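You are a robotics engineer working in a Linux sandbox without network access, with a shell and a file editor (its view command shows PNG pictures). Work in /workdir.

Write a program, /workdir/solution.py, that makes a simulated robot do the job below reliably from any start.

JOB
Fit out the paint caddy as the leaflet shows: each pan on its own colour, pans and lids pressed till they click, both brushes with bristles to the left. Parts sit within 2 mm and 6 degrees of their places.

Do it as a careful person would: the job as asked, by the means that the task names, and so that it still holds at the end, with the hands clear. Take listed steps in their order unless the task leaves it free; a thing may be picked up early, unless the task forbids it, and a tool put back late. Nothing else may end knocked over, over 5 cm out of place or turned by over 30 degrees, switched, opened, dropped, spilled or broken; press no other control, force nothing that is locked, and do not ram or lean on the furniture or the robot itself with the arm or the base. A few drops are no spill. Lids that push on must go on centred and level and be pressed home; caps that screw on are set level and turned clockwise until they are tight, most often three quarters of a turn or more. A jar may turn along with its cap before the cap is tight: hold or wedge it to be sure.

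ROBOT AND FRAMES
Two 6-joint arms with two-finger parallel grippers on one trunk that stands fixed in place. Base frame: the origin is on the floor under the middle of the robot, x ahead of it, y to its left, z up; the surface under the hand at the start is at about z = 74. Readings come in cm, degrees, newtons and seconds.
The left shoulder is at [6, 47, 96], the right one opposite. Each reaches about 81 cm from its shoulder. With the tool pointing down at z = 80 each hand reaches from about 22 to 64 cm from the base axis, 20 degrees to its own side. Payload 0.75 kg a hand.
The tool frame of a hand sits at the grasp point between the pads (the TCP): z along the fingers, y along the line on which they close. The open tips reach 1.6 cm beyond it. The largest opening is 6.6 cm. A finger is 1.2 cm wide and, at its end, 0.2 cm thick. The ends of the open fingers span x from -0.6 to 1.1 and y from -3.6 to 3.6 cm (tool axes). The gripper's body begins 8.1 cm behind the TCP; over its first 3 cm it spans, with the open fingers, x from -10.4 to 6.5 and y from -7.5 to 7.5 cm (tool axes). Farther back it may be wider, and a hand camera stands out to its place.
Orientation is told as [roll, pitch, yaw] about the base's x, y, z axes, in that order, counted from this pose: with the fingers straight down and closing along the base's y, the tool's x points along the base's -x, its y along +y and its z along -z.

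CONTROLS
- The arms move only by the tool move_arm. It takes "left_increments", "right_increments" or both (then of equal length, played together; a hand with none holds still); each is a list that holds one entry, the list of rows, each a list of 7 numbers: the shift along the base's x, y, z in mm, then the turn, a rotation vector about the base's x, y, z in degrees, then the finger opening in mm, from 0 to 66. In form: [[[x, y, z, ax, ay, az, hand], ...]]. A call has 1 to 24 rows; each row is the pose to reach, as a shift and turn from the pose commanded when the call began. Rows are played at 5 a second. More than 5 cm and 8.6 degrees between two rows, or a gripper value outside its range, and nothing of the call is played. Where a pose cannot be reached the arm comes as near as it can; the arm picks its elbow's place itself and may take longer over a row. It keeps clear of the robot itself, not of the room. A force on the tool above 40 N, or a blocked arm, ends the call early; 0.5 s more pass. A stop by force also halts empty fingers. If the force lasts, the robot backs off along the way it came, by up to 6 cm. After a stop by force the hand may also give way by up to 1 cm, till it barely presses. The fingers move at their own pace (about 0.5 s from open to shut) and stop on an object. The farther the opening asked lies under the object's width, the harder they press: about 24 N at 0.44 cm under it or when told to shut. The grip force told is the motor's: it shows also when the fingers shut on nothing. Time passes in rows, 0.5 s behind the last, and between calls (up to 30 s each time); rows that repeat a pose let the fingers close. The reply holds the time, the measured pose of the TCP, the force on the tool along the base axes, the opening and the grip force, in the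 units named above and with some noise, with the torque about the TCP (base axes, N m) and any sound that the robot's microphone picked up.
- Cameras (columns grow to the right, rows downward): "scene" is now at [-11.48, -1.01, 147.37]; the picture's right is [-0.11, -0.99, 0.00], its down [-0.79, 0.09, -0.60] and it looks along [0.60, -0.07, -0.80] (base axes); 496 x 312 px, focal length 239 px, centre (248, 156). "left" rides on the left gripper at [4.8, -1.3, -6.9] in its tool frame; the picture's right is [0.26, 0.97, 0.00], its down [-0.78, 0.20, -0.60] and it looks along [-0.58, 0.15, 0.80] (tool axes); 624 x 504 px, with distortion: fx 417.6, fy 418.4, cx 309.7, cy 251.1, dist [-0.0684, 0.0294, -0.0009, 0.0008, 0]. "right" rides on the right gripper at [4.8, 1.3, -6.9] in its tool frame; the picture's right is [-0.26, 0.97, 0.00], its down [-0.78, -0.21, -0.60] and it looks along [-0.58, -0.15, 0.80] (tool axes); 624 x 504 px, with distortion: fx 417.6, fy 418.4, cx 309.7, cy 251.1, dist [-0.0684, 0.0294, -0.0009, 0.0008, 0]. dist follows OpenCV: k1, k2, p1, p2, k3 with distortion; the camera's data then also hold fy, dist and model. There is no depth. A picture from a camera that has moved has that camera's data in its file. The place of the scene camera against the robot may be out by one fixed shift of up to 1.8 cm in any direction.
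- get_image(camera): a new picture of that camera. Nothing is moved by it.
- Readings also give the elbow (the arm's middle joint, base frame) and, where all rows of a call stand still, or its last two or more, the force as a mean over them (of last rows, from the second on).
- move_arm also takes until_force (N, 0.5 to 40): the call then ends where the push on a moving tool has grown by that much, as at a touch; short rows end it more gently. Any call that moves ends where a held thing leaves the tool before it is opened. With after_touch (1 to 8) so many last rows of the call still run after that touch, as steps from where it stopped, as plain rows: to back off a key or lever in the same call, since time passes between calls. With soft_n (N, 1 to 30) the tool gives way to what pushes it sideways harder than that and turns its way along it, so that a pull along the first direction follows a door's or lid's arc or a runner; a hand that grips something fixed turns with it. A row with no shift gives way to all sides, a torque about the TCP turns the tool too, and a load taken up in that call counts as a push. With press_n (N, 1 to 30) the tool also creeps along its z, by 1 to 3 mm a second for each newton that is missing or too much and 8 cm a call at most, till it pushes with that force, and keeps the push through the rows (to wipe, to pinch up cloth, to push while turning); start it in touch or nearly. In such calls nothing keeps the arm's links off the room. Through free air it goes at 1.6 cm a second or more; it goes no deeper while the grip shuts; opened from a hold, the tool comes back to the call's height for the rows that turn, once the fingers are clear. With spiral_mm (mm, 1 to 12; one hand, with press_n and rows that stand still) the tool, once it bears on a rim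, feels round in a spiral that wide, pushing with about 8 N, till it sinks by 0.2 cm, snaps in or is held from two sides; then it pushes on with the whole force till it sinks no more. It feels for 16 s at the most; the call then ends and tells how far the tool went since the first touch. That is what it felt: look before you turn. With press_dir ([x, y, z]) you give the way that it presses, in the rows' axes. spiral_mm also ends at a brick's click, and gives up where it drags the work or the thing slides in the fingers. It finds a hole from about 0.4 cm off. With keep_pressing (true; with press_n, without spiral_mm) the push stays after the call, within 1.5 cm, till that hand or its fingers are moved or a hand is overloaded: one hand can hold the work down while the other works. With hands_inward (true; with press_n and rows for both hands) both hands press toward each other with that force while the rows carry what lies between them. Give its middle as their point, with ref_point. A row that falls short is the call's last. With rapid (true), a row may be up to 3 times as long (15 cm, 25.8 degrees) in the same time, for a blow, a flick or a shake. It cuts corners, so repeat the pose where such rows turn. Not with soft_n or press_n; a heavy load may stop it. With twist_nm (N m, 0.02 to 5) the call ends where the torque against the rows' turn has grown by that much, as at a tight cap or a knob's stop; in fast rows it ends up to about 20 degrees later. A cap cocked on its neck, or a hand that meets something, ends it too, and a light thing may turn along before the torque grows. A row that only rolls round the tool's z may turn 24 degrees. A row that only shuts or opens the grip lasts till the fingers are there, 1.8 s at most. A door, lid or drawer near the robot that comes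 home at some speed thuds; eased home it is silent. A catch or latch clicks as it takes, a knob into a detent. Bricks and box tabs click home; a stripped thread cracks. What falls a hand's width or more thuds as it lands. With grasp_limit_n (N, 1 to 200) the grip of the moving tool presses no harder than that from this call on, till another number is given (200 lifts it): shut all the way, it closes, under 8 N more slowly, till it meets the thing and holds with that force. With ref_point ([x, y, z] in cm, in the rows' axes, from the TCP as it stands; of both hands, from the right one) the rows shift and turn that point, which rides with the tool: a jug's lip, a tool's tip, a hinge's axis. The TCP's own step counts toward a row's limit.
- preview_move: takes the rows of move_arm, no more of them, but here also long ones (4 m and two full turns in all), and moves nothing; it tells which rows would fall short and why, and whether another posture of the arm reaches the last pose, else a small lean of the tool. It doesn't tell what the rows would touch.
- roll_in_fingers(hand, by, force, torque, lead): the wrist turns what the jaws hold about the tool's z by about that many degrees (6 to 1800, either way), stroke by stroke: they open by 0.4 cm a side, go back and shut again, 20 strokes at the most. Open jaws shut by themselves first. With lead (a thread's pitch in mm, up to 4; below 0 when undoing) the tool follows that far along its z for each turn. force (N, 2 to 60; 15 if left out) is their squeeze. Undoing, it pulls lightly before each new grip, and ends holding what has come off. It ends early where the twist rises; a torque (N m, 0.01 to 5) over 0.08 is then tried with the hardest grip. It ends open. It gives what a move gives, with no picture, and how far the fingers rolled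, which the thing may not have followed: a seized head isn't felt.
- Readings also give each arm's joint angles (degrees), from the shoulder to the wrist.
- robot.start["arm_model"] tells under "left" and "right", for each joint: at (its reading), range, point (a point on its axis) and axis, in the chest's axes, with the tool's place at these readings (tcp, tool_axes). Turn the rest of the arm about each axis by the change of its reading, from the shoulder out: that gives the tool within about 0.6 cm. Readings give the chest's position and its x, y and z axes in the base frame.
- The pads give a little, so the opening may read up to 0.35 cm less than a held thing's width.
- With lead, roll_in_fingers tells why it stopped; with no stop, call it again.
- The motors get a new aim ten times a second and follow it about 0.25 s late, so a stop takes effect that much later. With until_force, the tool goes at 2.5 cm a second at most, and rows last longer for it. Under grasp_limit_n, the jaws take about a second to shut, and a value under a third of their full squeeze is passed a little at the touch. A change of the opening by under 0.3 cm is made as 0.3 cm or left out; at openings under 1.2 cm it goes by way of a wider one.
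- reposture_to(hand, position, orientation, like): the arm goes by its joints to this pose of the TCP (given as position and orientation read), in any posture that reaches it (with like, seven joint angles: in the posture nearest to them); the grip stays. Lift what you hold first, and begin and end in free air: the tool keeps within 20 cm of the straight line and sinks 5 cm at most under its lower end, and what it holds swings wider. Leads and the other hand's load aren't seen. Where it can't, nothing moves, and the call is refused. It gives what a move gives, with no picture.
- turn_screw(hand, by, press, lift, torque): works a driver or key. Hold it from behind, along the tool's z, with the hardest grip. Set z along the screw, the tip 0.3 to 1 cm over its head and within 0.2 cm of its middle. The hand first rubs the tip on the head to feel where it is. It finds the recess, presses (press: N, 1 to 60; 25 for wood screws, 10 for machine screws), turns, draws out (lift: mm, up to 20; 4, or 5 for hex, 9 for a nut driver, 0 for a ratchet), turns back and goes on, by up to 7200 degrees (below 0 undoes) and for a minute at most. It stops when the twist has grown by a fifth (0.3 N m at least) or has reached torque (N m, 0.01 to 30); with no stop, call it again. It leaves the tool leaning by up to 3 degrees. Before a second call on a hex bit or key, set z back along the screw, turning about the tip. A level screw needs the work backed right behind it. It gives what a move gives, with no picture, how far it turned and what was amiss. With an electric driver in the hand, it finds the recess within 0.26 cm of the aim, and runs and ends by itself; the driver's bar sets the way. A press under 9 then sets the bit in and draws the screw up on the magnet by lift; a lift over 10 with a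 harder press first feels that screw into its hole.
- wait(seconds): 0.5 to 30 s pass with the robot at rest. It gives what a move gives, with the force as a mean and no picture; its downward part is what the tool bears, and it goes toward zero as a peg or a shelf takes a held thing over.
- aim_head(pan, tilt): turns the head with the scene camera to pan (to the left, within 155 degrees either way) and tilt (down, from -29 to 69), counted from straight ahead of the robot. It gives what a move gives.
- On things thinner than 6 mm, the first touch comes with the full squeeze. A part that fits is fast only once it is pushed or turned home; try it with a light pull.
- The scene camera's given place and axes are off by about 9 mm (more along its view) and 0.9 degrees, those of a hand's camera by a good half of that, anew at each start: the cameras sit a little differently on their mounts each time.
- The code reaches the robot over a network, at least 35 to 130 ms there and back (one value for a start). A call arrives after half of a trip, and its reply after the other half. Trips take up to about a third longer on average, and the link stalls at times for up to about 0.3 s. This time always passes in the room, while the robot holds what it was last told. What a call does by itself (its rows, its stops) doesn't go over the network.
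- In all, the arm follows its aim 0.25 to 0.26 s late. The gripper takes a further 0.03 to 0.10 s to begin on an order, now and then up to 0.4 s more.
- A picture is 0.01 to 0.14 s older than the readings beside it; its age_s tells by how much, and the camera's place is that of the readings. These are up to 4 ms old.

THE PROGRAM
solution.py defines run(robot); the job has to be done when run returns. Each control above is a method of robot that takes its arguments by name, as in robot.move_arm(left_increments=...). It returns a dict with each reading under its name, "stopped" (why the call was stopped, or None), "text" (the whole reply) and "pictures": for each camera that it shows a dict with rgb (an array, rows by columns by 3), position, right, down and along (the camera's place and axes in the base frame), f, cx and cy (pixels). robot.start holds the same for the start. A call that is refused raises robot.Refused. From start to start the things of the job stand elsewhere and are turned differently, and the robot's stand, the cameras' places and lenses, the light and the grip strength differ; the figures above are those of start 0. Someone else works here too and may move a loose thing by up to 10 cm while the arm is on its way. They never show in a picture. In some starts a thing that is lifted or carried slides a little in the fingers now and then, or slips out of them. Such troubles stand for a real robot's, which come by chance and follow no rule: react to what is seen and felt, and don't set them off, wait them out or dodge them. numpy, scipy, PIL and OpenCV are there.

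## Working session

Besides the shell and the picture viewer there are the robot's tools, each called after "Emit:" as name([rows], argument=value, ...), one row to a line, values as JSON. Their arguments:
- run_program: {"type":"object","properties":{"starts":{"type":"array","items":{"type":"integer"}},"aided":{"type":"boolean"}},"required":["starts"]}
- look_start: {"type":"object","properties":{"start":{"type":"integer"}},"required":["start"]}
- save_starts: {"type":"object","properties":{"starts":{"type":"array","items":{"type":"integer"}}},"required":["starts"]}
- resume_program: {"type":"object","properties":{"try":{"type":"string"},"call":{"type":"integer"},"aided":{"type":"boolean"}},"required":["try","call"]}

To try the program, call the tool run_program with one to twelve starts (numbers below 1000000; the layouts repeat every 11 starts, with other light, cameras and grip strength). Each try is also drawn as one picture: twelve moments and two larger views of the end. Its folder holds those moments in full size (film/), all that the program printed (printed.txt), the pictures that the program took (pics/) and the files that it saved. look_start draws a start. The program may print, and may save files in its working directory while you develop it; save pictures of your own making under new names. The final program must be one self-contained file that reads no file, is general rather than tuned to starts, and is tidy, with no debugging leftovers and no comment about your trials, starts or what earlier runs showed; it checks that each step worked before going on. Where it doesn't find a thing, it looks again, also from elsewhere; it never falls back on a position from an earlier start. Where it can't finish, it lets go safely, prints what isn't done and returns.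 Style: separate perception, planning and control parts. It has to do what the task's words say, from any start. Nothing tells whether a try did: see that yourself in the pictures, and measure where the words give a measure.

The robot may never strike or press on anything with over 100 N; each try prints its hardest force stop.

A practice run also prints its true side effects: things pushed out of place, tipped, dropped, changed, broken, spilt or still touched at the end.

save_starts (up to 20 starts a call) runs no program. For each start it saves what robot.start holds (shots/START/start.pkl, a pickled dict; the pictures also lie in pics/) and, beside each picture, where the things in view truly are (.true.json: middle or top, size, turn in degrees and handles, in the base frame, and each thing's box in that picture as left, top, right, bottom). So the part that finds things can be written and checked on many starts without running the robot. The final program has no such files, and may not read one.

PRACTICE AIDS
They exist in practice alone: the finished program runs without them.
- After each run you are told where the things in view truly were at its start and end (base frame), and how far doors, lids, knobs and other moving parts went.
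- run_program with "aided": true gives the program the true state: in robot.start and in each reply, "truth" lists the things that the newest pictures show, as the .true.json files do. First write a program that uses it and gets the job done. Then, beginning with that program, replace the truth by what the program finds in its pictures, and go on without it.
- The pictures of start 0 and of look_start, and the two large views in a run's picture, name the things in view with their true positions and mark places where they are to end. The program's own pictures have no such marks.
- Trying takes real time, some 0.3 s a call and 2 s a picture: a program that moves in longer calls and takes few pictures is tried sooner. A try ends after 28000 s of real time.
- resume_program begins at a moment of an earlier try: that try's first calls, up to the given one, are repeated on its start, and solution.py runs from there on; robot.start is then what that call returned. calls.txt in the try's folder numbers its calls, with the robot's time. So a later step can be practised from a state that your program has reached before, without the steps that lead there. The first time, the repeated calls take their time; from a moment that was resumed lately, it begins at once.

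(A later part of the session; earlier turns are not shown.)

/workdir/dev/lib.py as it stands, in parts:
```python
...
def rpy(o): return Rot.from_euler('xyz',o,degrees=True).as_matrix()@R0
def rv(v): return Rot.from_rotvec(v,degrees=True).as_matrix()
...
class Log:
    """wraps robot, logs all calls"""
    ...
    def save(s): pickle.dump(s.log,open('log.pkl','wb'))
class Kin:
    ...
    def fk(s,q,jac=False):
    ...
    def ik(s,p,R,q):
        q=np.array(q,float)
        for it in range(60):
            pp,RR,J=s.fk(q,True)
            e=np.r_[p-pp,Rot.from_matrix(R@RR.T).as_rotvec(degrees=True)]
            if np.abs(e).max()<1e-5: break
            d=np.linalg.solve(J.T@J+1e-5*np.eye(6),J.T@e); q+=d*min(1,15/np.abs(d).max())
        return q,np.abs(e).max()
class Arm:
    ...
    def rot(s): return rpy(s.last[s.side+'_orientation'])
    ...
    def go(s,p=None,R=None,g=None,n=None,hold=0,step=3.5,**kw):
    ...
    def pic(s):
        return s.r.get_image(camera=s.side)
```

View /workdir/tmp/a.png

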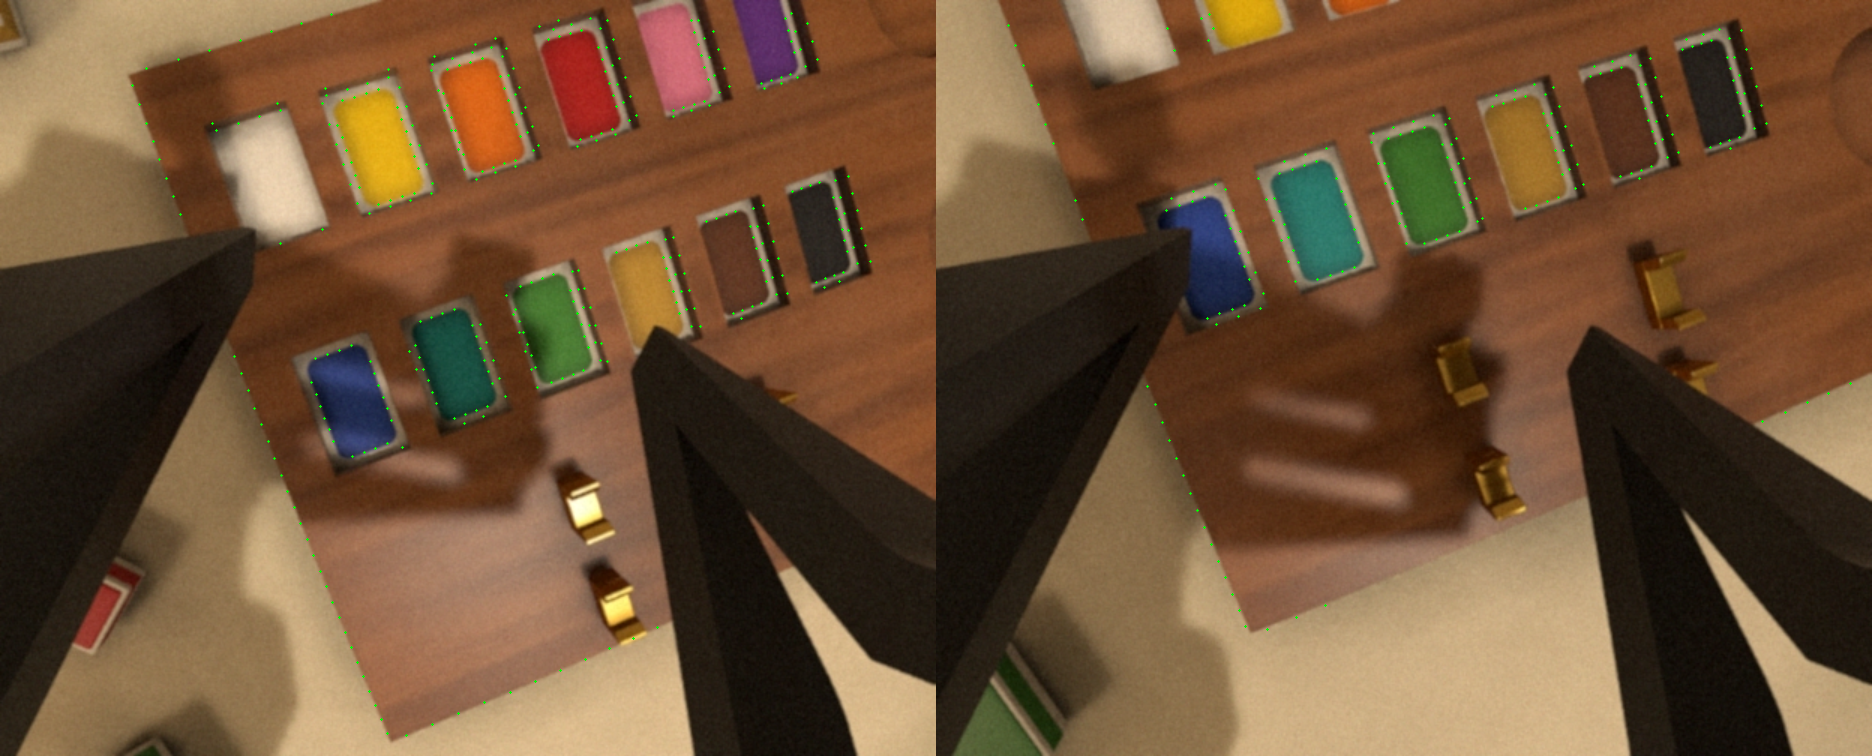

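```bash
cd /workdir; cat > tmp/an3.py <<'E'
import sys; sys.path.insert(0,'/workdir/dev')
from lib import *
import cv2
np.set_printoptions(precision=3,suppress=True,linewidth=200)
log=pickle.load(open('runs/004_start0/log.pkl','rb'))
K=Kin(log[0][2],'left')
qp=None; E=[];T=[];DQ=[];Q=[]
for n,kw,o in log[1:]:
    if 'cmd' in o and o['cmd'][0]=='left':
        _,p,R=o['cmd']; q=np.array(o['left_joint angles'])[[0,1,3,4,5,6]]
        pr=np.array(o['left_position']); Rr=rpy(o['left_orientation'])
        qc,e=K.ik(p,R,q); qr,e=K.ik(pr,Rr,q)
        J=K.fk(qr,True)[2]; w=np.r_[o['left_wrist_force'],o['left_ft_torque']]
        tau=J[:3].T@w[:3]*180/np.pi/100+J[3:].T@w[3:]
        if qp is not None: E.append(qr-qc);T.append(tau);DQ.append(qr-qp);Q.append(qr)
        qp=qr
E=np.array(E)[:83];T=np.array(T)[:83];DQ=np.array(DQ)[:83]
im=np.full((600,1500,3),255,np.uint8)
for j in range(6):
    A=np.c_[T[:,j],np.ones(len(T))]; c=np.linalg.lstsq(A,E[:,j],rcond=None)[0]
    print(j,'deg/Nm, offset',c,'kp',57.3/c[0],'res',np.std(A@c-E[:,j]),'std',E[:,j].std(),'tau +/-',np.median(T[DQ[:,j]>.15,j]),np.median(T[DQ[:,j]<-.15,j]),'e +/-',np.median(E[DQ[:,j]>.15,j]),np.median(E[DQ[:,j]<-.15,j]),np.std(E[DQ[:,j]>.15,j]),np.std(E[DQ[:,j]<-.15,j]))
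E
python3 tmp/an3.py; python3 -c "import matplotlib" ; python3 -c "import numba"; which gcc
```

```text
0 deg/Nm, offset [ 0.108 -0.191] kp 528.9657647342663 res 0.13712736190451744 std 0.1403932466359506 tau +/- -0.05957600001523817 -0.04772679992805018 e +/- -0.2970875202462224 -0.14770231180189342 0.10358260096351299 0.10082285090233954
1 deg/Nm, offset [-0.163  0.02 ] kp -352.1322041751534 res 0.6686866669734542 std 0.6875572237066738 tau +/- 1.0149330572531954 -0.10338316718937396 e +/- -0.8565058783609913 0.9164525590920469 0.1035003691341352 0.09694504112482745
2 deg/Nm, offset [0.145 1.268] kp 394.0408754563406 res 0.19168068937723437 std 0.468566866379662 tau +/- -3.7253045175653283 3.5841756286948803 e +/- 0.7962416200875282 1.7860440261911847 0.19753902111238822 0.1969632436732726
3 deg/Nm, offset [0.425 0.664] kp 134.8796554171504 res 0.16094789547773317 std 0.1699620687465636 tau +/- -0.09415903631971181 0.050522065008658065 e +/- 0.34575502319482254 0.7795624666870722 0.14006510363393027 0.1657229738385025
4 deg/Nm, offset [-0.063 -0.531] kp -908.0395079805348 res 0.2083340974209462 std 0.24324456395457358 tau +/- 2.109043413550718 -1.9597378807227746 e +/- -0.7354999040084209 -0.33665377432643595 0.16503743506202664 0.18102485785501093
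5 deg/Nm, offset [ 1.597 -0.491] kp 35.88937680569075 res 0.2054196776080982 std 0.21331893071489402 tau +/- 0.011055954562442837 -0.006855499198058112 e +/- -0.6466620954125588 -0.31355341340550424 0.18157538518775287 0.17849962444267523Traceback (most recent call last):
  File "<string>", line 1, in <module>
    import matplotlib
ModuleNotFoundError: No module named 'matplotlib'
Traceback (most recent call last):
  File "<string>", line 1, in <module>
    import numba
ModuleNotFoundError: No module named 'numba'
which: no gcc in (/usr/local/sbin:/usr/local/bin:/usr/sbin:/usr/bin:/sbin:/bin)
```

```bash
cd /workdir; cat >> dev/lib.py <<'E'

class Arm2(Arm):
    """joint dead band compensated"""
    BAND=np.array([0.15,0.85,0.5,0.2,0.2,0.17])
    def __init__(s,robot,side):
        super().__init__(robot,side); s.c=np.zeros(6); s.band=s.BAND.copy(); s.upd()
    def upd(s):
        s.qr=s.kin.ik(s.pos,s.rot,s.q)[0]; s.qc=s.kin.ik(s.p,s.R,s.qr)[0]
    def to(s,p=None,R=None,g=None,n=None,hold=0,step=3.5,dead=0.02,learn=True,**kw):
        p=s.pos if p is None else np.array(p,float); R=s.rot if R is None else R; g=s.g if g is None else g
        p0,R0_=s.pos,s.rot; d=p-p0; r=Rot.from_matrix(R@R0_.T).as_rotvec(degrees=True)
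        n=n or int(max(1,np.ceil(np.linalg.norm(d)/step),np.ceil(np.linalg.norm(r)/5.5)))
        q=s.qr.copy(); lead=np.clip(s.qc+s.c-s.qr,-s.band,s.band); rows=[]; sg=np.zeros(6)
        for k in range(1,n+1):
            qn,e=s.kin.ik(p0+d*k/n,rv(r*k/n)@R0_,q)
            if e>0.01: print('IK fail',e)
            mv=np.abs(qn-q)>dead/n; sg=np.where(mv,np.sign(qn-q),sg); lead=np.where(mv,sg*s.band,lead); q=qn
            pc,Rc=s.kin.fk(q-s.c+lead)
            rows.append([float(x) for x in(*((pc-s.p)*10),*Rot.from_matrix(Rc@s.R.T).as_rotvec(degrees=True),g)])
        rows+=[rows[-1]]*hold
        q0=s.qr.copy()
        l=s.last=s.r.move_arm(**{s.side+'_increments':[rows]},**kw)
        s.p,s.R,s.g=pc,Rc,g; s.upd(); l['cmd']=(s.side,pc,Rc); l['aim']=(p,R)
        if learn and not l['stopped']:
            e=s.qr-s.qc; moved=(s.qr-q0)*sg>0.06
            moved|=np.abs(s.qr-q0)>1
            s.c=np.where(moved,e+sg*s.band,np.clip(s.c,e-s.band,e+s.band))
            stuck=(~moved)&(sg!=0); s.c=np.where(stuck,e+sg*s.band,s.c)
        extra=[x for x in l['text'].split('\n') if not x.startswith(('t:','left_','right_','chest','head','left joints','right joints'))]
        if not s.quiet or extra: print(s.side,'aim',p.round(2),'err mm',((s.pos-p)*10).round(1),'deg',Rot.from_matrix(s.rot@R.T).as_rotvec(degrees=True).round(1),'dq',(q-q0).round(2),'qe',(s.qr-q).round(2),'F',l[s.side+'_wrist_force'],'w',l[s.side+'_grip_width'],l['stopped'],extra)
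        return l
def truth(o,name):
    return [t for t in o.get('truth',[]) if name in t['name']]
E
cat > solution.py <<'E'
import sys; sys.path.insert(0,'/workdir/dev')
from lib import *
np.set_printoptions(suppress=True,linewidth=250)
def run(robot):
    robot=Log(robot)
    L=Arm2(robot,'left'); A=Arm2(robot,'right')
    try:
        L.to([35,35,100],rpy([0,0,0]))
        R=rpy([0,0,20])
        A.to([45.6,-9.2,86],R,g=0)
        for z in (82,80,78.5):
            for i in range(3): A.to([45.6,-9.2,z],R)
        A.pic()
        A.to([45.6,-9.2,77.2],R); A.pic()
        A.to([45.6,-9.2,76.9],R); A.pic()
        for x in (44,42,40,38):
            A.to([x,-9.2,76.9],R,step=0.5,learn=False); o=A.pic(); print(truth(o,'caddy'))
        A.to([38,-9.2,82],R); A.pic()
        print(A.last['text'])
        A.to([30,-9.2,82],R)
        A.to([30,-9.2,74],R,until_force=6,step=0.5)
        print(A.last['text'])
        A.go(n=2)
        A.go(A.p+[0,0,3])
    finally: robot.save()
E
```

```text
(no output)
```

Emit:
run_program(starts=[0], aided=true)

```text
start 0: the program ran to its end; ended at 29 s after 30 calls; force stops 0; side effects: none; picture: runs/005_start0/film.png
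truly, at the start (base frame, cm): paint caddy middle [47.9, -3.4, 75.6], turned -95.0 degrees; steel water cup middle [47.0, -39.5, 75.8], turned -2.0 degrees; china mixing dish middle [48.0, -33.5, 74.9], turned 165.0 degrees; pocket brush middle [70.2, -23.7, 76.0], turned -178.0 degrees; steel water cup middle [48.1, -24.9, 75.8], turned 90.0 degrees; china mixing dish middle [53.0, -48.3, 74.9], turned 135.0 degrees; pocket brush middle [74.5, -23.5, 76.0], turned -178.0 degrees; white paint pan middle [46.8, 34.5, 74.8], turned -165.0 degrees; yellow paint pan middle [34.7, 33.8, 74.8], turned 124.0 degrees; orange paint pan middle [55.4, 21.3, 74.8], turned -80.0 degrees; red paint pan middle [47.8, 18.9, 74.8], turned 125.0 degrees; pink paint pan middle [48.4, 43.7, 74.8], turned -109.0 degrees; purple paint pan middle [37.7, 25.8, 74.8], turned 96.0 degrees; blue paint pan middle [63.0, 24.0, 74.8], turned -102.0 degrees; teal paint pan middle [54.1, 37.1, 74.8], turned 131.0 degrees; green paint pan middle [40.9, 20.0, 74.8], turned -86.0 degrees
truly, at the end (base frame, cm): paint caddy middle [43.7, -4.6, 75.6], turned -106.0 degrees; steel water cup middle [47.0, -39.5, 75.8], turned -2.0 degrees; china mixing dish middle [48.0, -33.5, 74.9], turned 165.0 degrees; pocket brush middle [70.2, -23.7, 76.0], turned -178.0 degrees; pocket brush middle [74.5, -23.5, 76.0], turned -178.0 degrees; white paint pan middle [46.8, 34.5, 74.8], turned -165.0 degrees; yellow paint pan middle [34.7, 33.8, 74.8], turned 124.0 degrees; orange paint pan middle [55.4, 21.3, 74.8], turned -80.0 degrees; red paint pan middle [47.8, 18.9, 74.8], turned 125.0 degrees; pink paint pan middle [48.4, 43.7, 74.8], turned -109.0 degrees; purple paint pan middle [37.7, 25.8, 74.8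], turned 96.0 degrees; blue paint pan middle [63.0, 24.0, 74.8], turned -102.0 degrees; teal paint pan middle [54.1, 37.1, 74.8], turned 131.0 degrees; green paint pan middle [40.9, 20.0, 74.8], turned -86.0 degrees; gold paint pan middle [62.5, 14.3, 74.8], turned 82.0 degrees; brown paint pan middle [39.0, 49.6, 74.8], turned 121.0 degrees
1, 0.06, 0.01]
left_grip_width: 6.59
left_grasp_force: 0.1
left_joint angles: [22.1, -8.1, 0.0, 110.1, 0.7, 78.1, 21.7]
left_elbow: [7.49, 46.39, 126.5]
right_position: [38.04, -9.14, 81.95]
right_orientation: [-0.3, 0.1, 20.0]
right_wrist_force: [-1.5, -0.9, -6.9]
right_ft_torque: [0.16, -0.18, -0.03]
right_grip_width: 0.0
right_grasp_force: 17.8
right_joint angles: [49.8, 38.1, 0.0, 79.9, -0.2, 62.3, 29.9]
right_elbow: [20.87, -29.29, 116.0]
right joints allow a turn about the tool's z of: [140.0, -200.0]
chest position: [-0.01, -0.0, 96.0]
chest axes: [[1.0, 0.0, 0.0], [0.0, 1.0, 0.0], [0.0, 0.0, 1.0]]
head pan, tilt: [-6.2, 53.0]
right aim [30.  -9.2 82. ] err mm [-0.7  0.7  2.8] deg [-0.  -0.2 -0. ] dq [ 7.74 -8.14 14.92  0.25 -7.02  7.62] qe [ 0.21 -0.32 -0.07 -0.24  0.29  0.35] F [5.9, 9.4, -2.6] w 0.0 None []
right aim [30.  -9.2 74. ] err mm [-1.  -3.  14.7] deg [-0.4  0.2  0.1] dq [ -0.21  10.02   1.06   0.25 -10.99  -0.36] qe [-0.07 -2.15  0.57 -0.08  2.01 -0.12] F [-0.3, 0.1, 0.7] w 0.0 stopped in row 15 (right hand): the force on the tool changed by as much as was asked; the commanded pose now lies on the row's line, as far along as the tool got ["stopped in row 15 (right hand): the force on the tool changed by as much as was asked; the commanded pose now lies on the row's line, as far along as the tool got"]
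t: 27.0
left_position: [34.63, 35.11, 100.37]
left_orientation: [-0.7, 0.1, -0.2]
left_wrist_force: [2.7, -1.1, 2.0]
left_ft_torque: [0.15, 0.24, 0.0]
left_grip_width: 6.59
left_grasp_force: 0.1
left_joint angles: [22.1, -8.2, 0.0, 110.1, 0.7, 78.0, 21.7]
left_elbow: [7.49, 46.39, 126.5]
right_position: [29.9, -9.5, 75.47]
right_orientation: [-0.3, 0.3, 20.1]
right_wrist_force: [-0.3, 0.1, 0.7]
right_ft_torque: [0.13, -0.12, 0.0]
right_grip_width: 0.0
right_grasp_force: 17.6
right_joint angles: [57.5, 37.4, 0.0, 96.4, 0.0, 46.6, 37.4]
right_elbow: [18.29, -27.61, 116.22]
right joints allow a turn about the tool's z of: [130.0, -210.0]
chest position: [-0.01, -0.0, 96.0]
chest axes: [[1.0, 0.0, 0.0001], [0.0, 1.0, 0.0], [-0.0001, 0.0, 1.0]]
head pan, tilt: [-6.2, 53.0]
stopped in row 15 (right hand): the force on the tool changed by as much as was asked; the commanded pose now lies on the row's line, as far along as the tool got
right cmd [30.48 -8.88 73.48] read [29.9, -9.5, 75.47] [-0.3, 0.3, 20.1] F [0.9, 0.2, -0.6] w 0.0 None []
right cmd [30.48 -8.88 76.48] read [29.69, -9.76, 77.56] [-0.8, 1.0, 20.1] F [0.2, 2.8, -5.4] w 0.0 None []
```

```bash
cd /workdir; cat $(ls -d runs/* | tail -1)/printed.txt | grep -v -E '^(left_|chest|head|right_e)' | cut -c1-330
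```

```text
left aim [ 35.  35. 100.] err mm [-2.4  0.5  3.7] deg [-0.5  0.3 -0.2] dq [-37.48 -18.33  35.12   0.03 -17.66 -37.38] qe [-0.29 -0.54 -0.15  0.59  0.78 -0.6 ] F [8.6, -3.8, 2.2] w 6.59 None []
right aim [45.6 -9.2 86. ] err mm [-2.6 -4.4 -6.1] deg [-0.1  0.8 -0.3] dq [ -9.13  25.07 -14.87  -0.01 -11.18 -28.83] qe [-0.33 -0.28  1.73  0.52 -0.8  -0.16] F [-11.1, -9.7, 0.2] w 0.0 None []
right aim [45.6 -9.2 82. ] err mm [0.1 0.5 0.3] deg [0.1 0.3 0.2] dq [ 0.33  3.05  0.96 -0.52 -4.66  0.16] qe [-0.07  0.16 -0.37  0.28  0.31 -0.35] F [1.5, 2.0, 3.2] w 0.0 None []
right aim [45.6 -9.2 82. ] err mm [-0.6  0.5 -2. ] deg [-0.2 -0.2  0.2] dq [ 0.07 -0.16  0.37 -0.28 -0.31  0.35] qe [ 0.16  0.13  0.15 -0.24 -0.3   0.04] F [10.2, 10.1, -3.0] w 0.0 None []
right aim [45.6 -9.2 82. ] err mm [0.3 1.3 1.5] deg [0.1 0.1 0.1] dq [-0.16 -0.13 -0.15  0.24  0.3  -0.04] qe [ 0.03  0.19 -0.66  0.14  0.53 -0.11] F [0.2, -0.1, -5.3] w 0.0 None []
right aim [45.6 -9.2 80. ] err mm [ 0.5 -1.6  2.6] deg [ 0.  -0.3 -0.2] dq [-0.03  1.49  1.48 -0.14 -3.02  0.11] qe [-0.08 -0.58  0.6  -0.23 -0.26  0.2 ] F [2.7, 1.9, 2.9] w 0.0 None []
right aim [45.6 -9.2 80. ] err mm [-0.3 -0.2 -1.2] deg [ 0.2  0.4 -0. ] dq [ 0.08  0.58 -0.6   0.23  0.26 -0.2 ] qe [-0.14  0.15 -0.04  0.42  0.05 -0.29] F [-10.5, -11.2, 1.0] w 0.0 None []
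right aim [45.6 -9.2 80. ] err mm [-0.2  0.1 -1.1] deg [-0.2 -0.1  0. ] dq [ 0.14 -0.15  0.04 -0.42 -0.05  0.29] qe [ 0.09  0.14 -0.06 -0.2  -0.01  0.16] F [8.6, 8.6, -2.7] w 0.0 None []
right aim [45.6 -9.2 78.5] err mm [-0.7  0.5  0.6] deg [ 0.1 -0.1  0.1] dq [-0.09  1.23  0.45  0.2  -1.76 -0.16] qe [ 0.07 -0.19  0.26  0.06 -0.2  -0.05] F [0.8, 1.3, 4.1] w 0.0 None []
right aim [45.6 -9.2 78.5] err mm [ 0.6  0.1 -0.2] deg [-0.2 -0.2 -0.1] dq [-0.07  0.19 -0.26 -0.06  0.2   0.05] qe [ 0.05  0.12 -0.2  -0.24  0.07  0.24] F [-11.8, -10.8, 2.0] w 0.0 None []
right aim [45.6 -9.2 78.5] err mm [-0.9 -0.5 -1.9] deg [ 0.   0.2 -0. ] dq [-0.05 -0.12  0.2   0.24 -0.07 -0.24] qe [-0.04  0.07  0.26  0.19 -0.18 -0.11] F [13.6, 12.1, -5.0] w 0.0 None []
right aim [45.6 -9.2 77.2] err mm [2.1 1.4 4. ] deg [ 0.6 -0.6 -0.1] dq [ 0.04  1.19 -0.06 -0.19 -1.27  0.11] qe [-0.03 -0.5   0.17 -0.05 -0.52  0.09] F [-5.4, -6.0, 2.9] w 0.0 None []
right aim [45.6 -9.2 76.9] err mm [-0.8  1.1  0.6] deg [0.1 0.3 0.3] dq [ 0.03  0.8  -0.15  0.05  0.2  -0.09] qe [ 0.05  0.06 -0.25  0.29  0.29 -0.37] F [-4.9, -5.4, 2.4] w 0.0 None []
right aim [44.  -9.2 76.9] err mm [ 4.2 -3.3 -0.8] deg [-0.3 -0.3 -0.5] dq [ 1.14 -2.47  5.09 -0.29 -2.72  1.55] qe [-0.4   0.21 -0.25 -0.5   0.03  0.33] F [13.7, 13.4, -4.8] w 0.0 None []
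[{'name': 'paint caddy', 'centre': [47.9, -3.4, 75.6], 'size': [31.2, 18.5, 3.2], 'yaw': -95.0, 'tilt': 0, 'foot_top_z': [74.0, 77.1]}]
right aim [42.  -9.2 76.9] err mm [ 9.8 -6.5  1.4] deg [-0.2 -0.6 -1.2] dq [ 1.95 -2.92  5.69  0.5  -2.76  1.22] qe [-1.04  0.08 -0.47 -0.67  0.12  0.49] F [14.6, 10.8, -4.3] w 0.0 None []
[{'name': 'paint caddy', 'centre': [46.8, -3.8, 75.6], 'size': [31.2, 18.5, 3.2], 'yaw': -98.0, 'tilt': 0, 'foot_top_z': [74.0, 77.1]}]
right aim [40.  -9.2 76.9] err mm [11.2 -7.7  1.4] deg [-0.3 -0.7 -1.3] dq [ 2.68 -2.52  5.36  0.67 -2.58  1.14] qe [-1.23  0.01 -0.33 -0.86  0.03  0.53] F [13.1, 8.5, -1.9] w 0.0 None []
[{'name': 'paint caddy', 'centre': [45.4, -4.2, 75.6], 'size': [31.2, 18.5, 3.2], 'yaw': -101.0, 'tilt': 0, 'foot_top_z': [74.0, 77.1]}]
right aim [38.  -9.2 76.9] err mm [12.2 -7.7  1.6] deg [-0.  -0.5 -1.4] dq [ 2.95 -2.22  4.77  0.86 -2.26  1.19] qe [-1.48 -0.01 -0.35 -0.51  0.03  0.21] F [12.4, 9.1, -4.3] w 0.0 None []
[{'name': 'paint caddy', 'centre': [43.8, -4.6, 75.6], 'size': [31.2, 18.5, 3.2], 'yaw': -105.0, 'tilt': 0, 'foot_top_z': [74.0, 77.1]}]
right aim [38.  -9.2 82. ] err mm [ 0.4  0.6 -0.5] deg [-0.3 -0.   0. ] dq [ 1.48 -5.29 -0.81  0.51  6.43 -0.21] qe [ 0.09  0.32 -0.49 -0.24  0.41  0.2 ] F [-1.5, -0.9, -6.9] w 0.0 None []
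t: 21.4
right_position: [38.04, -9.14, 81.95]
right_orientation: [-0.3, 0.1, 20.0]
right_wrist_force: [-1.5, -0.9, -6.9]
right_ft_torque: [0.16, -0.18, -0.03]
right_grip_width: 0.0
right_grasp_force: 17.8
right_joint angles: [49.8, 38.1, 0.0, 79.9, -0.2, 62.3, 29.9]
right joints allow a turn about the tool's z of: [140.0, -200.0]
right aim [30.  -9.2 82. ] err mm [-0.7  0.7  2.8] deg [-0.  -0.2 -0. ] dq [ 7.74 -8.14 14.92  0.25 -7.02  7.62] qe [ 0.21 -0.32 -0.07 -0.24  0.29  0.35] F [5.9, 9.4, -2.6] w 0.0 None []
right aim [30.  -9.2 74. ] err mm [-1.  -3.  14.7] deg [-0.4  0.2  0.1] dq [ -0.21  10.02   1.06   0.25 -10.99  -0.36] qe [-0.07 -2.15  0.57 -0.08  2.01 -0.12] F [-0.3, 0.1, 0.7] w 0.0 stopped in row 15 (right hand): the force on the tool changed by as much as was asked; the commanded pose now lies on the row's line, as far alon
t: 27.0
right_position: [29.9, -9.5, 75.47]
right_orientation: [-0.3, 0.3, 20.1]
right_wrist_force: [-0.3, 0.1, 0.7]
right_ft_torque: [0.13, -0.12, 0.0]
right_grip_width: 0.0
right_grasp_force: 17.6
right_joint angles: [57.5, 37.4, 0.0, 96.4, 0.0, 46.6, 37.4]
right joints allow a turn about the tool's z of: [130.0, -210.0]
stopped in row 15 (right hand): the force on the tool changed by as much as was asked; the commanded pose now lies on the row's line, as far along as the tool got
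right cmd [30.48 -8.88 73.48] read [29.9, -9.5, 75.47] [-0.3, 0.3, 20.1] F [0.9, 0.2, -0.6] w 0.0 None []
right cmd [30.48 -8.88 76.48] read [29.69, -9.76, 77.56] [-0.8, 1.0, 20.1] F [0.2, 2.8, -5.4] w 0.0 None []
```

```bash
cd /workdir; cat > solution.py <<'E'
import sys; sys.path.insert(0,'/workdir/dev')
from lib import *
np.set_printoptions(suppress=True,linewidth=250)
def run(robot):
    robot=Log(robot)
    L=Arm2(robot,'left'); A=Arm2(robot,'right'); A.quiet=L.quiet=True
    try:
        L.to([35,35,100],rpy([0,0,0]))
        R=rpy([0,0,20])
        A.to([45.6,-9.2,86],R,g=0)
        for z in (82,80,78.5,77.2,76.9): A.to([45.6,-9.2,z],R)
        for x in (42,38,34,31,28):
            A.to([x,-9.2+(45.6-x)*.25,76.9],R,step=0.5,learn=False)
        A.to(A.pos+[0,0,8],R); o=A.pic(); print(truth(o,'caddy'))
        # joint response data
        rng=np.random.default_rng(1)
        A.go([40,-15,86],R); q=A.kin.ik(A.p,A.R,A.q)[0]
        for ph in range(2):
            d=np.zeros(6)
            for rep in range(4):
                sg=np.array([1,1,1,1,1,1])*(1 if rep%2==0 else -1)*([1,1,1,1,1,1] if ph==0 else [1,-1,1,-1,-1,1])
                for k in range(12):
                    d+=sg*np.array([.08,.25,.18,.12,.12,.1]); A.go(*A.kin.fk(q+d),n=1,hold=0 if rep<2 else 2)
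                    if k==11: A.last=robot.wait(seconds=3); A.last['cmd']=('right',A.p,A.R)
    finally: robot.save()
E
```

```text
(no output)
```

Emit:
run_program(starts=[0], aided=true)

```text
start 0: the program ran to its end; ended at 148 s after 119 calls; force stops 0; side effects: none; picture: runs/006_start0/film.png
truly, at the start (base frame, cm): paint caddy middle [47.9, -3.4, 75.6], turned -95.0 degrees; steel water cup middle [47.0, -39.5, 75.8], turned -2.0 degrees; china mixing dish middle [48.0, -33.5, 74.9], turned 165.0 degrees; pocket brush middle [70.2, -23.7, 76.0], turned -178.0 degrees; steel water cup middle [48.1, -24.9, 75.8], turned 90.0 degrees; china mixing dish middle [53.0, -48.3, 74.9], turned 135.0 degrees; pocket brush middle [74.5, -23.5, 76.0], turned -178.0 degrees; white paint pan middle [46.8, 34.5, 74.8], turned -165.0 degrees; yellow paint pan middle [34.7, 33.8, 74.8], turned 124.0 degrees; orange paint pan middle [55.4, 21.3, 74.8], turned -80.0 degrees; red paint pan middle [47.8, 18.9, 74.8], turned 125.0 degrees; pink paint pan middle [48.4, 43.7, 74.8], turned -109.0 degrees; purple paint pan middle [37.7, 25.8, 74.8], turned 96.0 degrees; blue paint pan middle [63.0, 24.0, 74.8], turned -102.0 degrees; teal paint pan middle [54.1, 37.1, 74.8], turned 131.0 degrees; green paint pan middle [40.9, 20.0, 74.8], turned -86.0 degrees
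truly, at the end (base frame, cm): paint caddy middle [40.7, -2.4, 75.6], turned -115.0 degrees; steel water cup middle [47.0, -39.5, 75.8], turned -2.0 degrees; china mixing dish middle [48.0, -33.5, 74.9], turned 165.0 degrees; pocket brush middle [70.2, -23.7, 76.0], turned -178.0 degrees; steel water cup middle [48.1, -24.9, 75.8], turned 90.0 degrees; china mixing dish middle [53.0, -48.3, 74.9], turned 135.0 degrees; white paint pan middle [46.8, 34.5, 74.8], turned -165.0 degrees; yellow paint pan middle [34.7, 33.8, 74.8], turned 124.0 degrees; orange paint pan middle [55.4, 21.3, 74.8], turned -80.0 degrees; red paint pan middle [47.8, 18.9, 74.8], turned 125.0 degrees; pink paint pan middle [48.4, 43.7, 74.8], turned -109.0 degrees; purple paint pan middle [37.7, 25.8, 74.8], turned 96.0 degrees; blue paint pan middle [63.0, 24.0, 74.8], turned -102.0 degrees; teal paint pan middle [54.1, 37.1, 74.8], turned 131.0 degrees; green paint pan middle [40.9, 20.0, 74.8], turned -86.0 degrees; gold paint pan middle [62.5, 14.3, 74.8], turned 82.0 degrees
[{'name': 'paint caddy', 'centre': [40.7, -2.4, 75.6], 'size': [31.2, 18.5, 3.2], 'yaw': -115.0, 'tilt': 0, 'foot_top_z': [74.0, 77.1]}]
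```

```bash
cd /workdir; cat > tmp/an4.py <<'E'
import sys; sys.path.insert(0,'/workdir/dev')
from lib import *
import cv2
np.set_printoptions(precision=2,suppress=True,linewidth=200)
log=pickle.load(open('runs/006_start0/log.pkl','rb'))
K=Kin(log[0][2],'right')
i0=[i for i,l in enumerate(log) if l[0]=='get_image'][0]
QC=[];QR=[];QJ=[]
for n,kw,o in log[i0+1:]:
    _,p,R=o['cmd']; q=np.array(o['right_joint angles'])[[0,1,3,4,5,6]]
    QC.append(K.ik(p,R,q)[0]); QR.append(K.ik(np.array(o['right_position']),rpy(o['right_orientation']),q)[0]); QJ.append(q)
QC,QR,QJ=map(np.array,(QC,QR,QJ))
im=np.full((1260,1600,3),255,np.uint8)
for j in range(6):
    m=QC[:,j].mean(); sc=190/np.ptp(QC[:,j])
    for A,col in((QC,(0,0,0)),(QR-(QR-QC).mean(0),(0,0,255)),(QJ-(QJ-QC).mean(0),(255,100,0))):
        pts=np.c_[np.arange(len(A))*15+10,105+210*j-(A[:,j]-m)*sc].astype(np.int32)
        cv2.polylines(im,[pts],False,col,1,cv2.LINE_AA)
        for p in pts: cv2.circle(im,tuple(p),2,col,-1)
    cv2.putText(im,f'{np.ptp(QC[:,j]):.2f}',(5,20+210*j),0,.6,(0,100,0))
cv2.imwrite('tmp/a.png',im)
E
python3 tmp/an4.py
```

```text
(no output)
```

View /workdir/tmp/a.png

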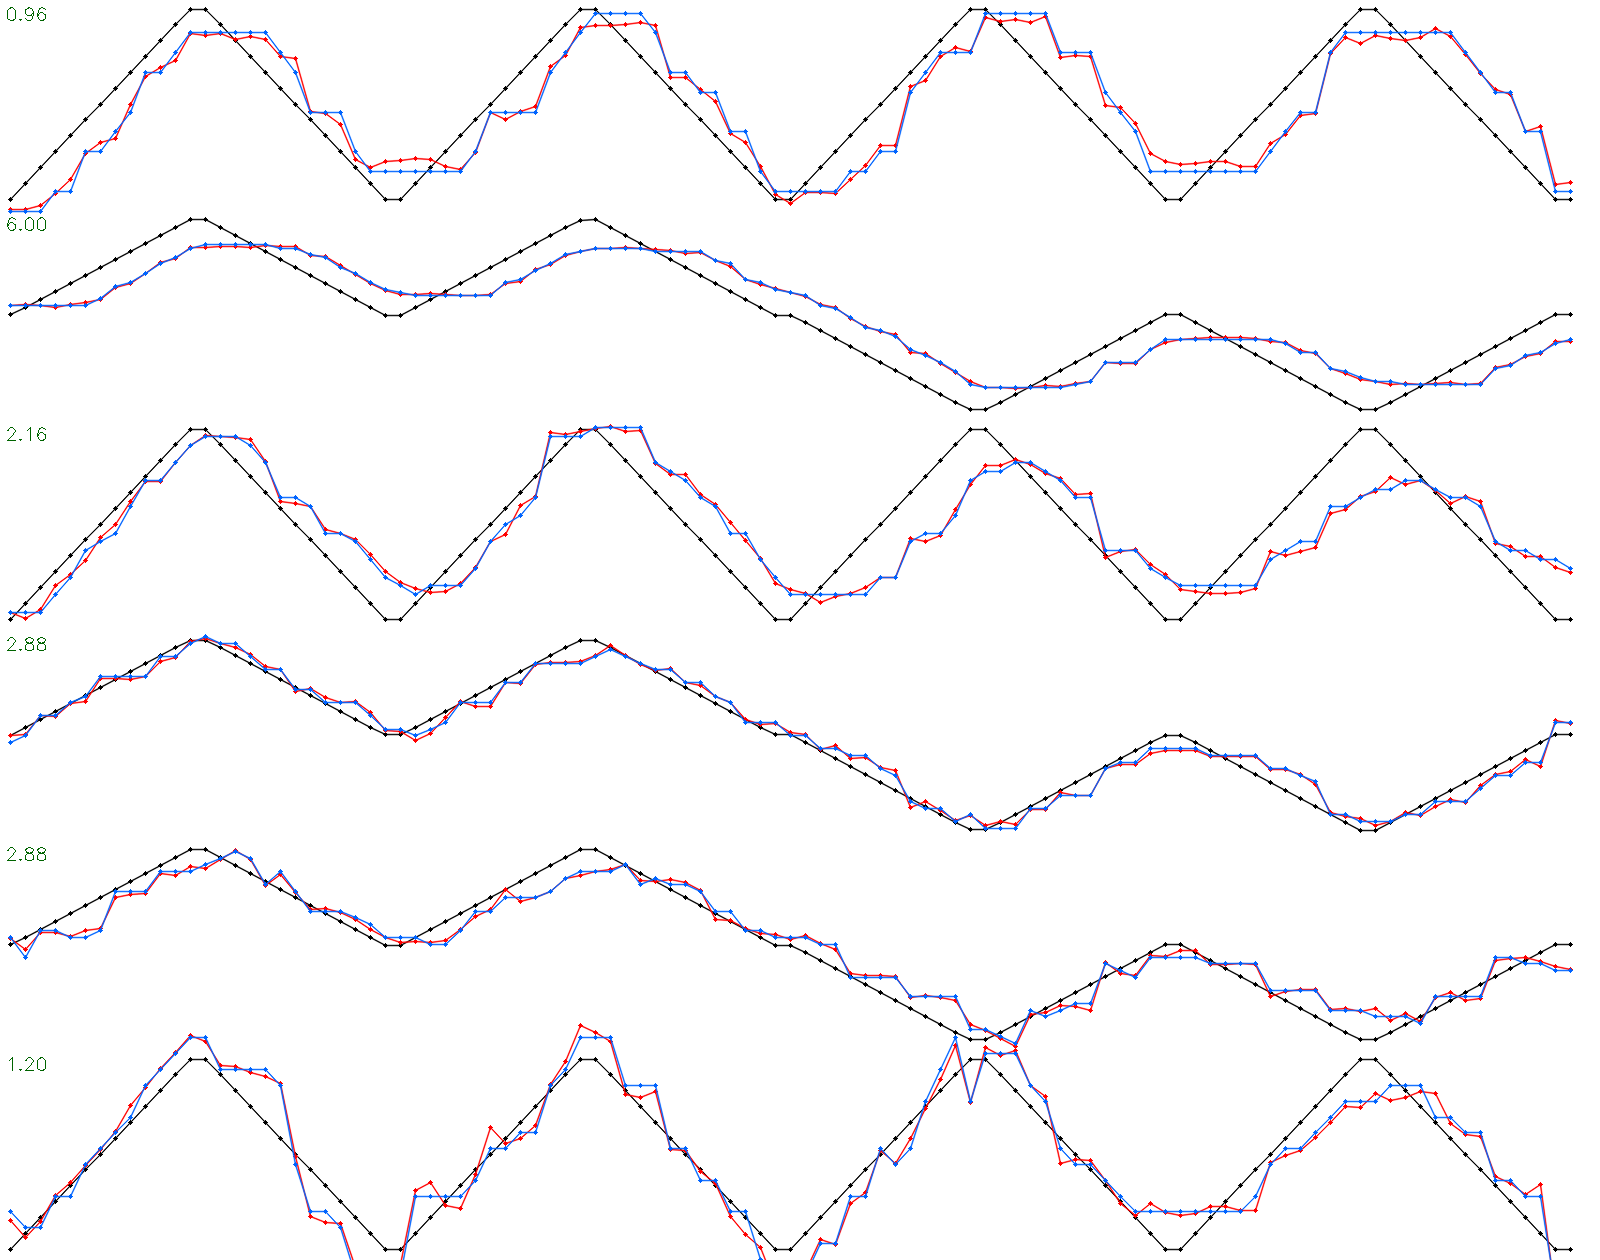

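Emit:
save_starts(starts=[11,12,13,14,15,16,17,18,19,20,21,22,23,24,25,26,27,28,29,30])

```text
shots/11: start.pkl, pics/000_scene.true.json, pics/000_right.true.json, pics/000_left.true.json
shots/12: start.pkl, pics/000_scene.true.json, pics/000_right.true.json, pics/000_left.true.json
shots/13: start.pkl, pics/000_scene.true.json, pics/000_right.true.json, pics/000_left.true.json
shots/14: start.pkl, pics/000_scene.true.json, pics/000_right.true.json, pics/000_left.true.json
shots/15: start.pkl, pics/000_scene.true.json, pics/000_right.true.json, pics/000_left.true.json
shots/16: start.pkl, pics/000_scene.true.json, pics/000_right.true.json, pics/000_left.true.json
shots/17: start.pkl, pics/000_scene.true.json, pics/000_right.true.json, pics/000_left.true.json
shots/18: start.pkl, pics/000_scene.true.json, pics/000_right.true.json, pics/000_left.true.json
shots/19: start.pkl, pics/000_scene.true.json, pics/000_right.true.json, pics/000_left.true.json
shots/20: start.pkl, pics/000_scene.true.json, pics/000_right.true.json, pics/000_left.true.json
shots/21: start.pkl, pics/000_scene.true.json, pics/000_right.true.json, pics/000_left.true.json
shots/22: start.pkl, pics/000_scene.true.json, pics/000_right.true.json, pics/000_left.true.json
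shots/23: start.pkl, pics/000_scene.true.json, pics/000_right.true.json, pics/000_left.true.json
shots/24: start.pkl, pics/000_scene.true.json, pics/000_right.true.json, pics/000_left.true.json
shots/25: start.pkl, pics/000_scene.true.json, pics/000_right.true.json, pics/000_left.true.json
shots/26: start.pkl, pics/000_scene.true.json, pics/000_right.true.json, pics/000_left.true.json
shots/27: start.pkl, pics/000_scene.true.json, pics/000_right.true.json, pics/000_left.true.json
shots/28: start.pkl, pics/000_scene.true.json, pics/000_right.true.json, pics/000_left.true.json
shots/29: start.pkl, pics/000_scene.true.json, pics/000_right.true.json, pics/000_left.true.json
shots/30: start.pkl, pics/000_scene.true.json, pics/000_right.true.json, pics/000_left.true.json
```

```bash
cd /workdir
python3 - <<'E'
import pickle, cv2, numpy as np
ims=[]
for s in range(1,31):
    d=pickle.load(open(f'/workdir/shots/{s}/start.pkl','rb'))
    im=cv2.resize(d['pictures']['left']['rgb'],None,fx=.5,fy=.5,interpolation=cv2.INTER_AREA); cv2.putText(im,str(s),(5,20),0,.7,(255,255,0),2); ims.append(im)
    p=d['pictures']
    if s%4==0: print(s,d['chest position'],p['scene']['position'],p['scene']['f'],p['left']['f'],p['left']['cx'],p['left']['dist'],p['right']['f'],d['left_position'],d['right_position'])
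cv2.imwrite('/workdir/tmp/a.png',np.vstack([np.hstack(ims[i*6:i*6+6]) for i in range(5)])[:,:,::-1])
E
```

```text
4 [-0.01, 0.0, 96.0] [-10.71   0.8  148.31] 207.5 417.6 309.7 [-0.0684  0.0294 -0.0009  0.0008  0.    ] 417.6 [30.47, 17.98, 107.62] [28.23, -5.99, 106.58]
8 [0.01, -0.01, 96.01] [-11.78   2.12 147.25] 198.8 417.6 309.7 [-0.0684  0.0294 -0.0009  0.0008  0.    ] 417.6 [32.1, 14.78, 103.14] [28.18, -6.14, 95.29]
12 [0.0, -0.02, 96.0] [ -9.81   0.26 149.73] 185.8 417.6 309.7 [-0.0684  0.0294 -0.0009  0.0008  0.    ] 417.6 [27.06, 10.16, 106.64] [26.44, -11.75, 107.14]
16 [-0.01, -0.0, 96.01] [-12.82   1.26 146.09] 187.6 417.6 309.7 [-0.0684  0.0294 -0.0009  0.0008  0.    ] 417.6 [35.02, 22.82, 105.67] [32.33, -14.22, 106.05]
20 [0.0, 0.0, 95.99] [-12.23  -0.85 146.56] 240.8 417.6 309.7 [-0.0684  0.0294 -0.0009  0.0008  0.    ] 417.6 [33.13, 12.21, 102.44] [37.47, -18.27, 97.85]
24 [0.0, 0.0, 96.03] [-10.79   0.3  148.16] 216.7 417.6 309.7 [-0.0684  0.0294 -0.0009  0.0008  0.    ] 417.6 [37.01, 19.2, 99.51] [27.43, -8.86, 106.16]
28 [-0.0, 0.0, 96.0] [-11.12   2.23 148.05] 191.5 417.6 309.7 [-0.0684  0.0294 -0.0009  0.0008  0.    ] 417.6 [36.27, 20.75, 105.12] [32.94, -12.55, 99.6]
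```

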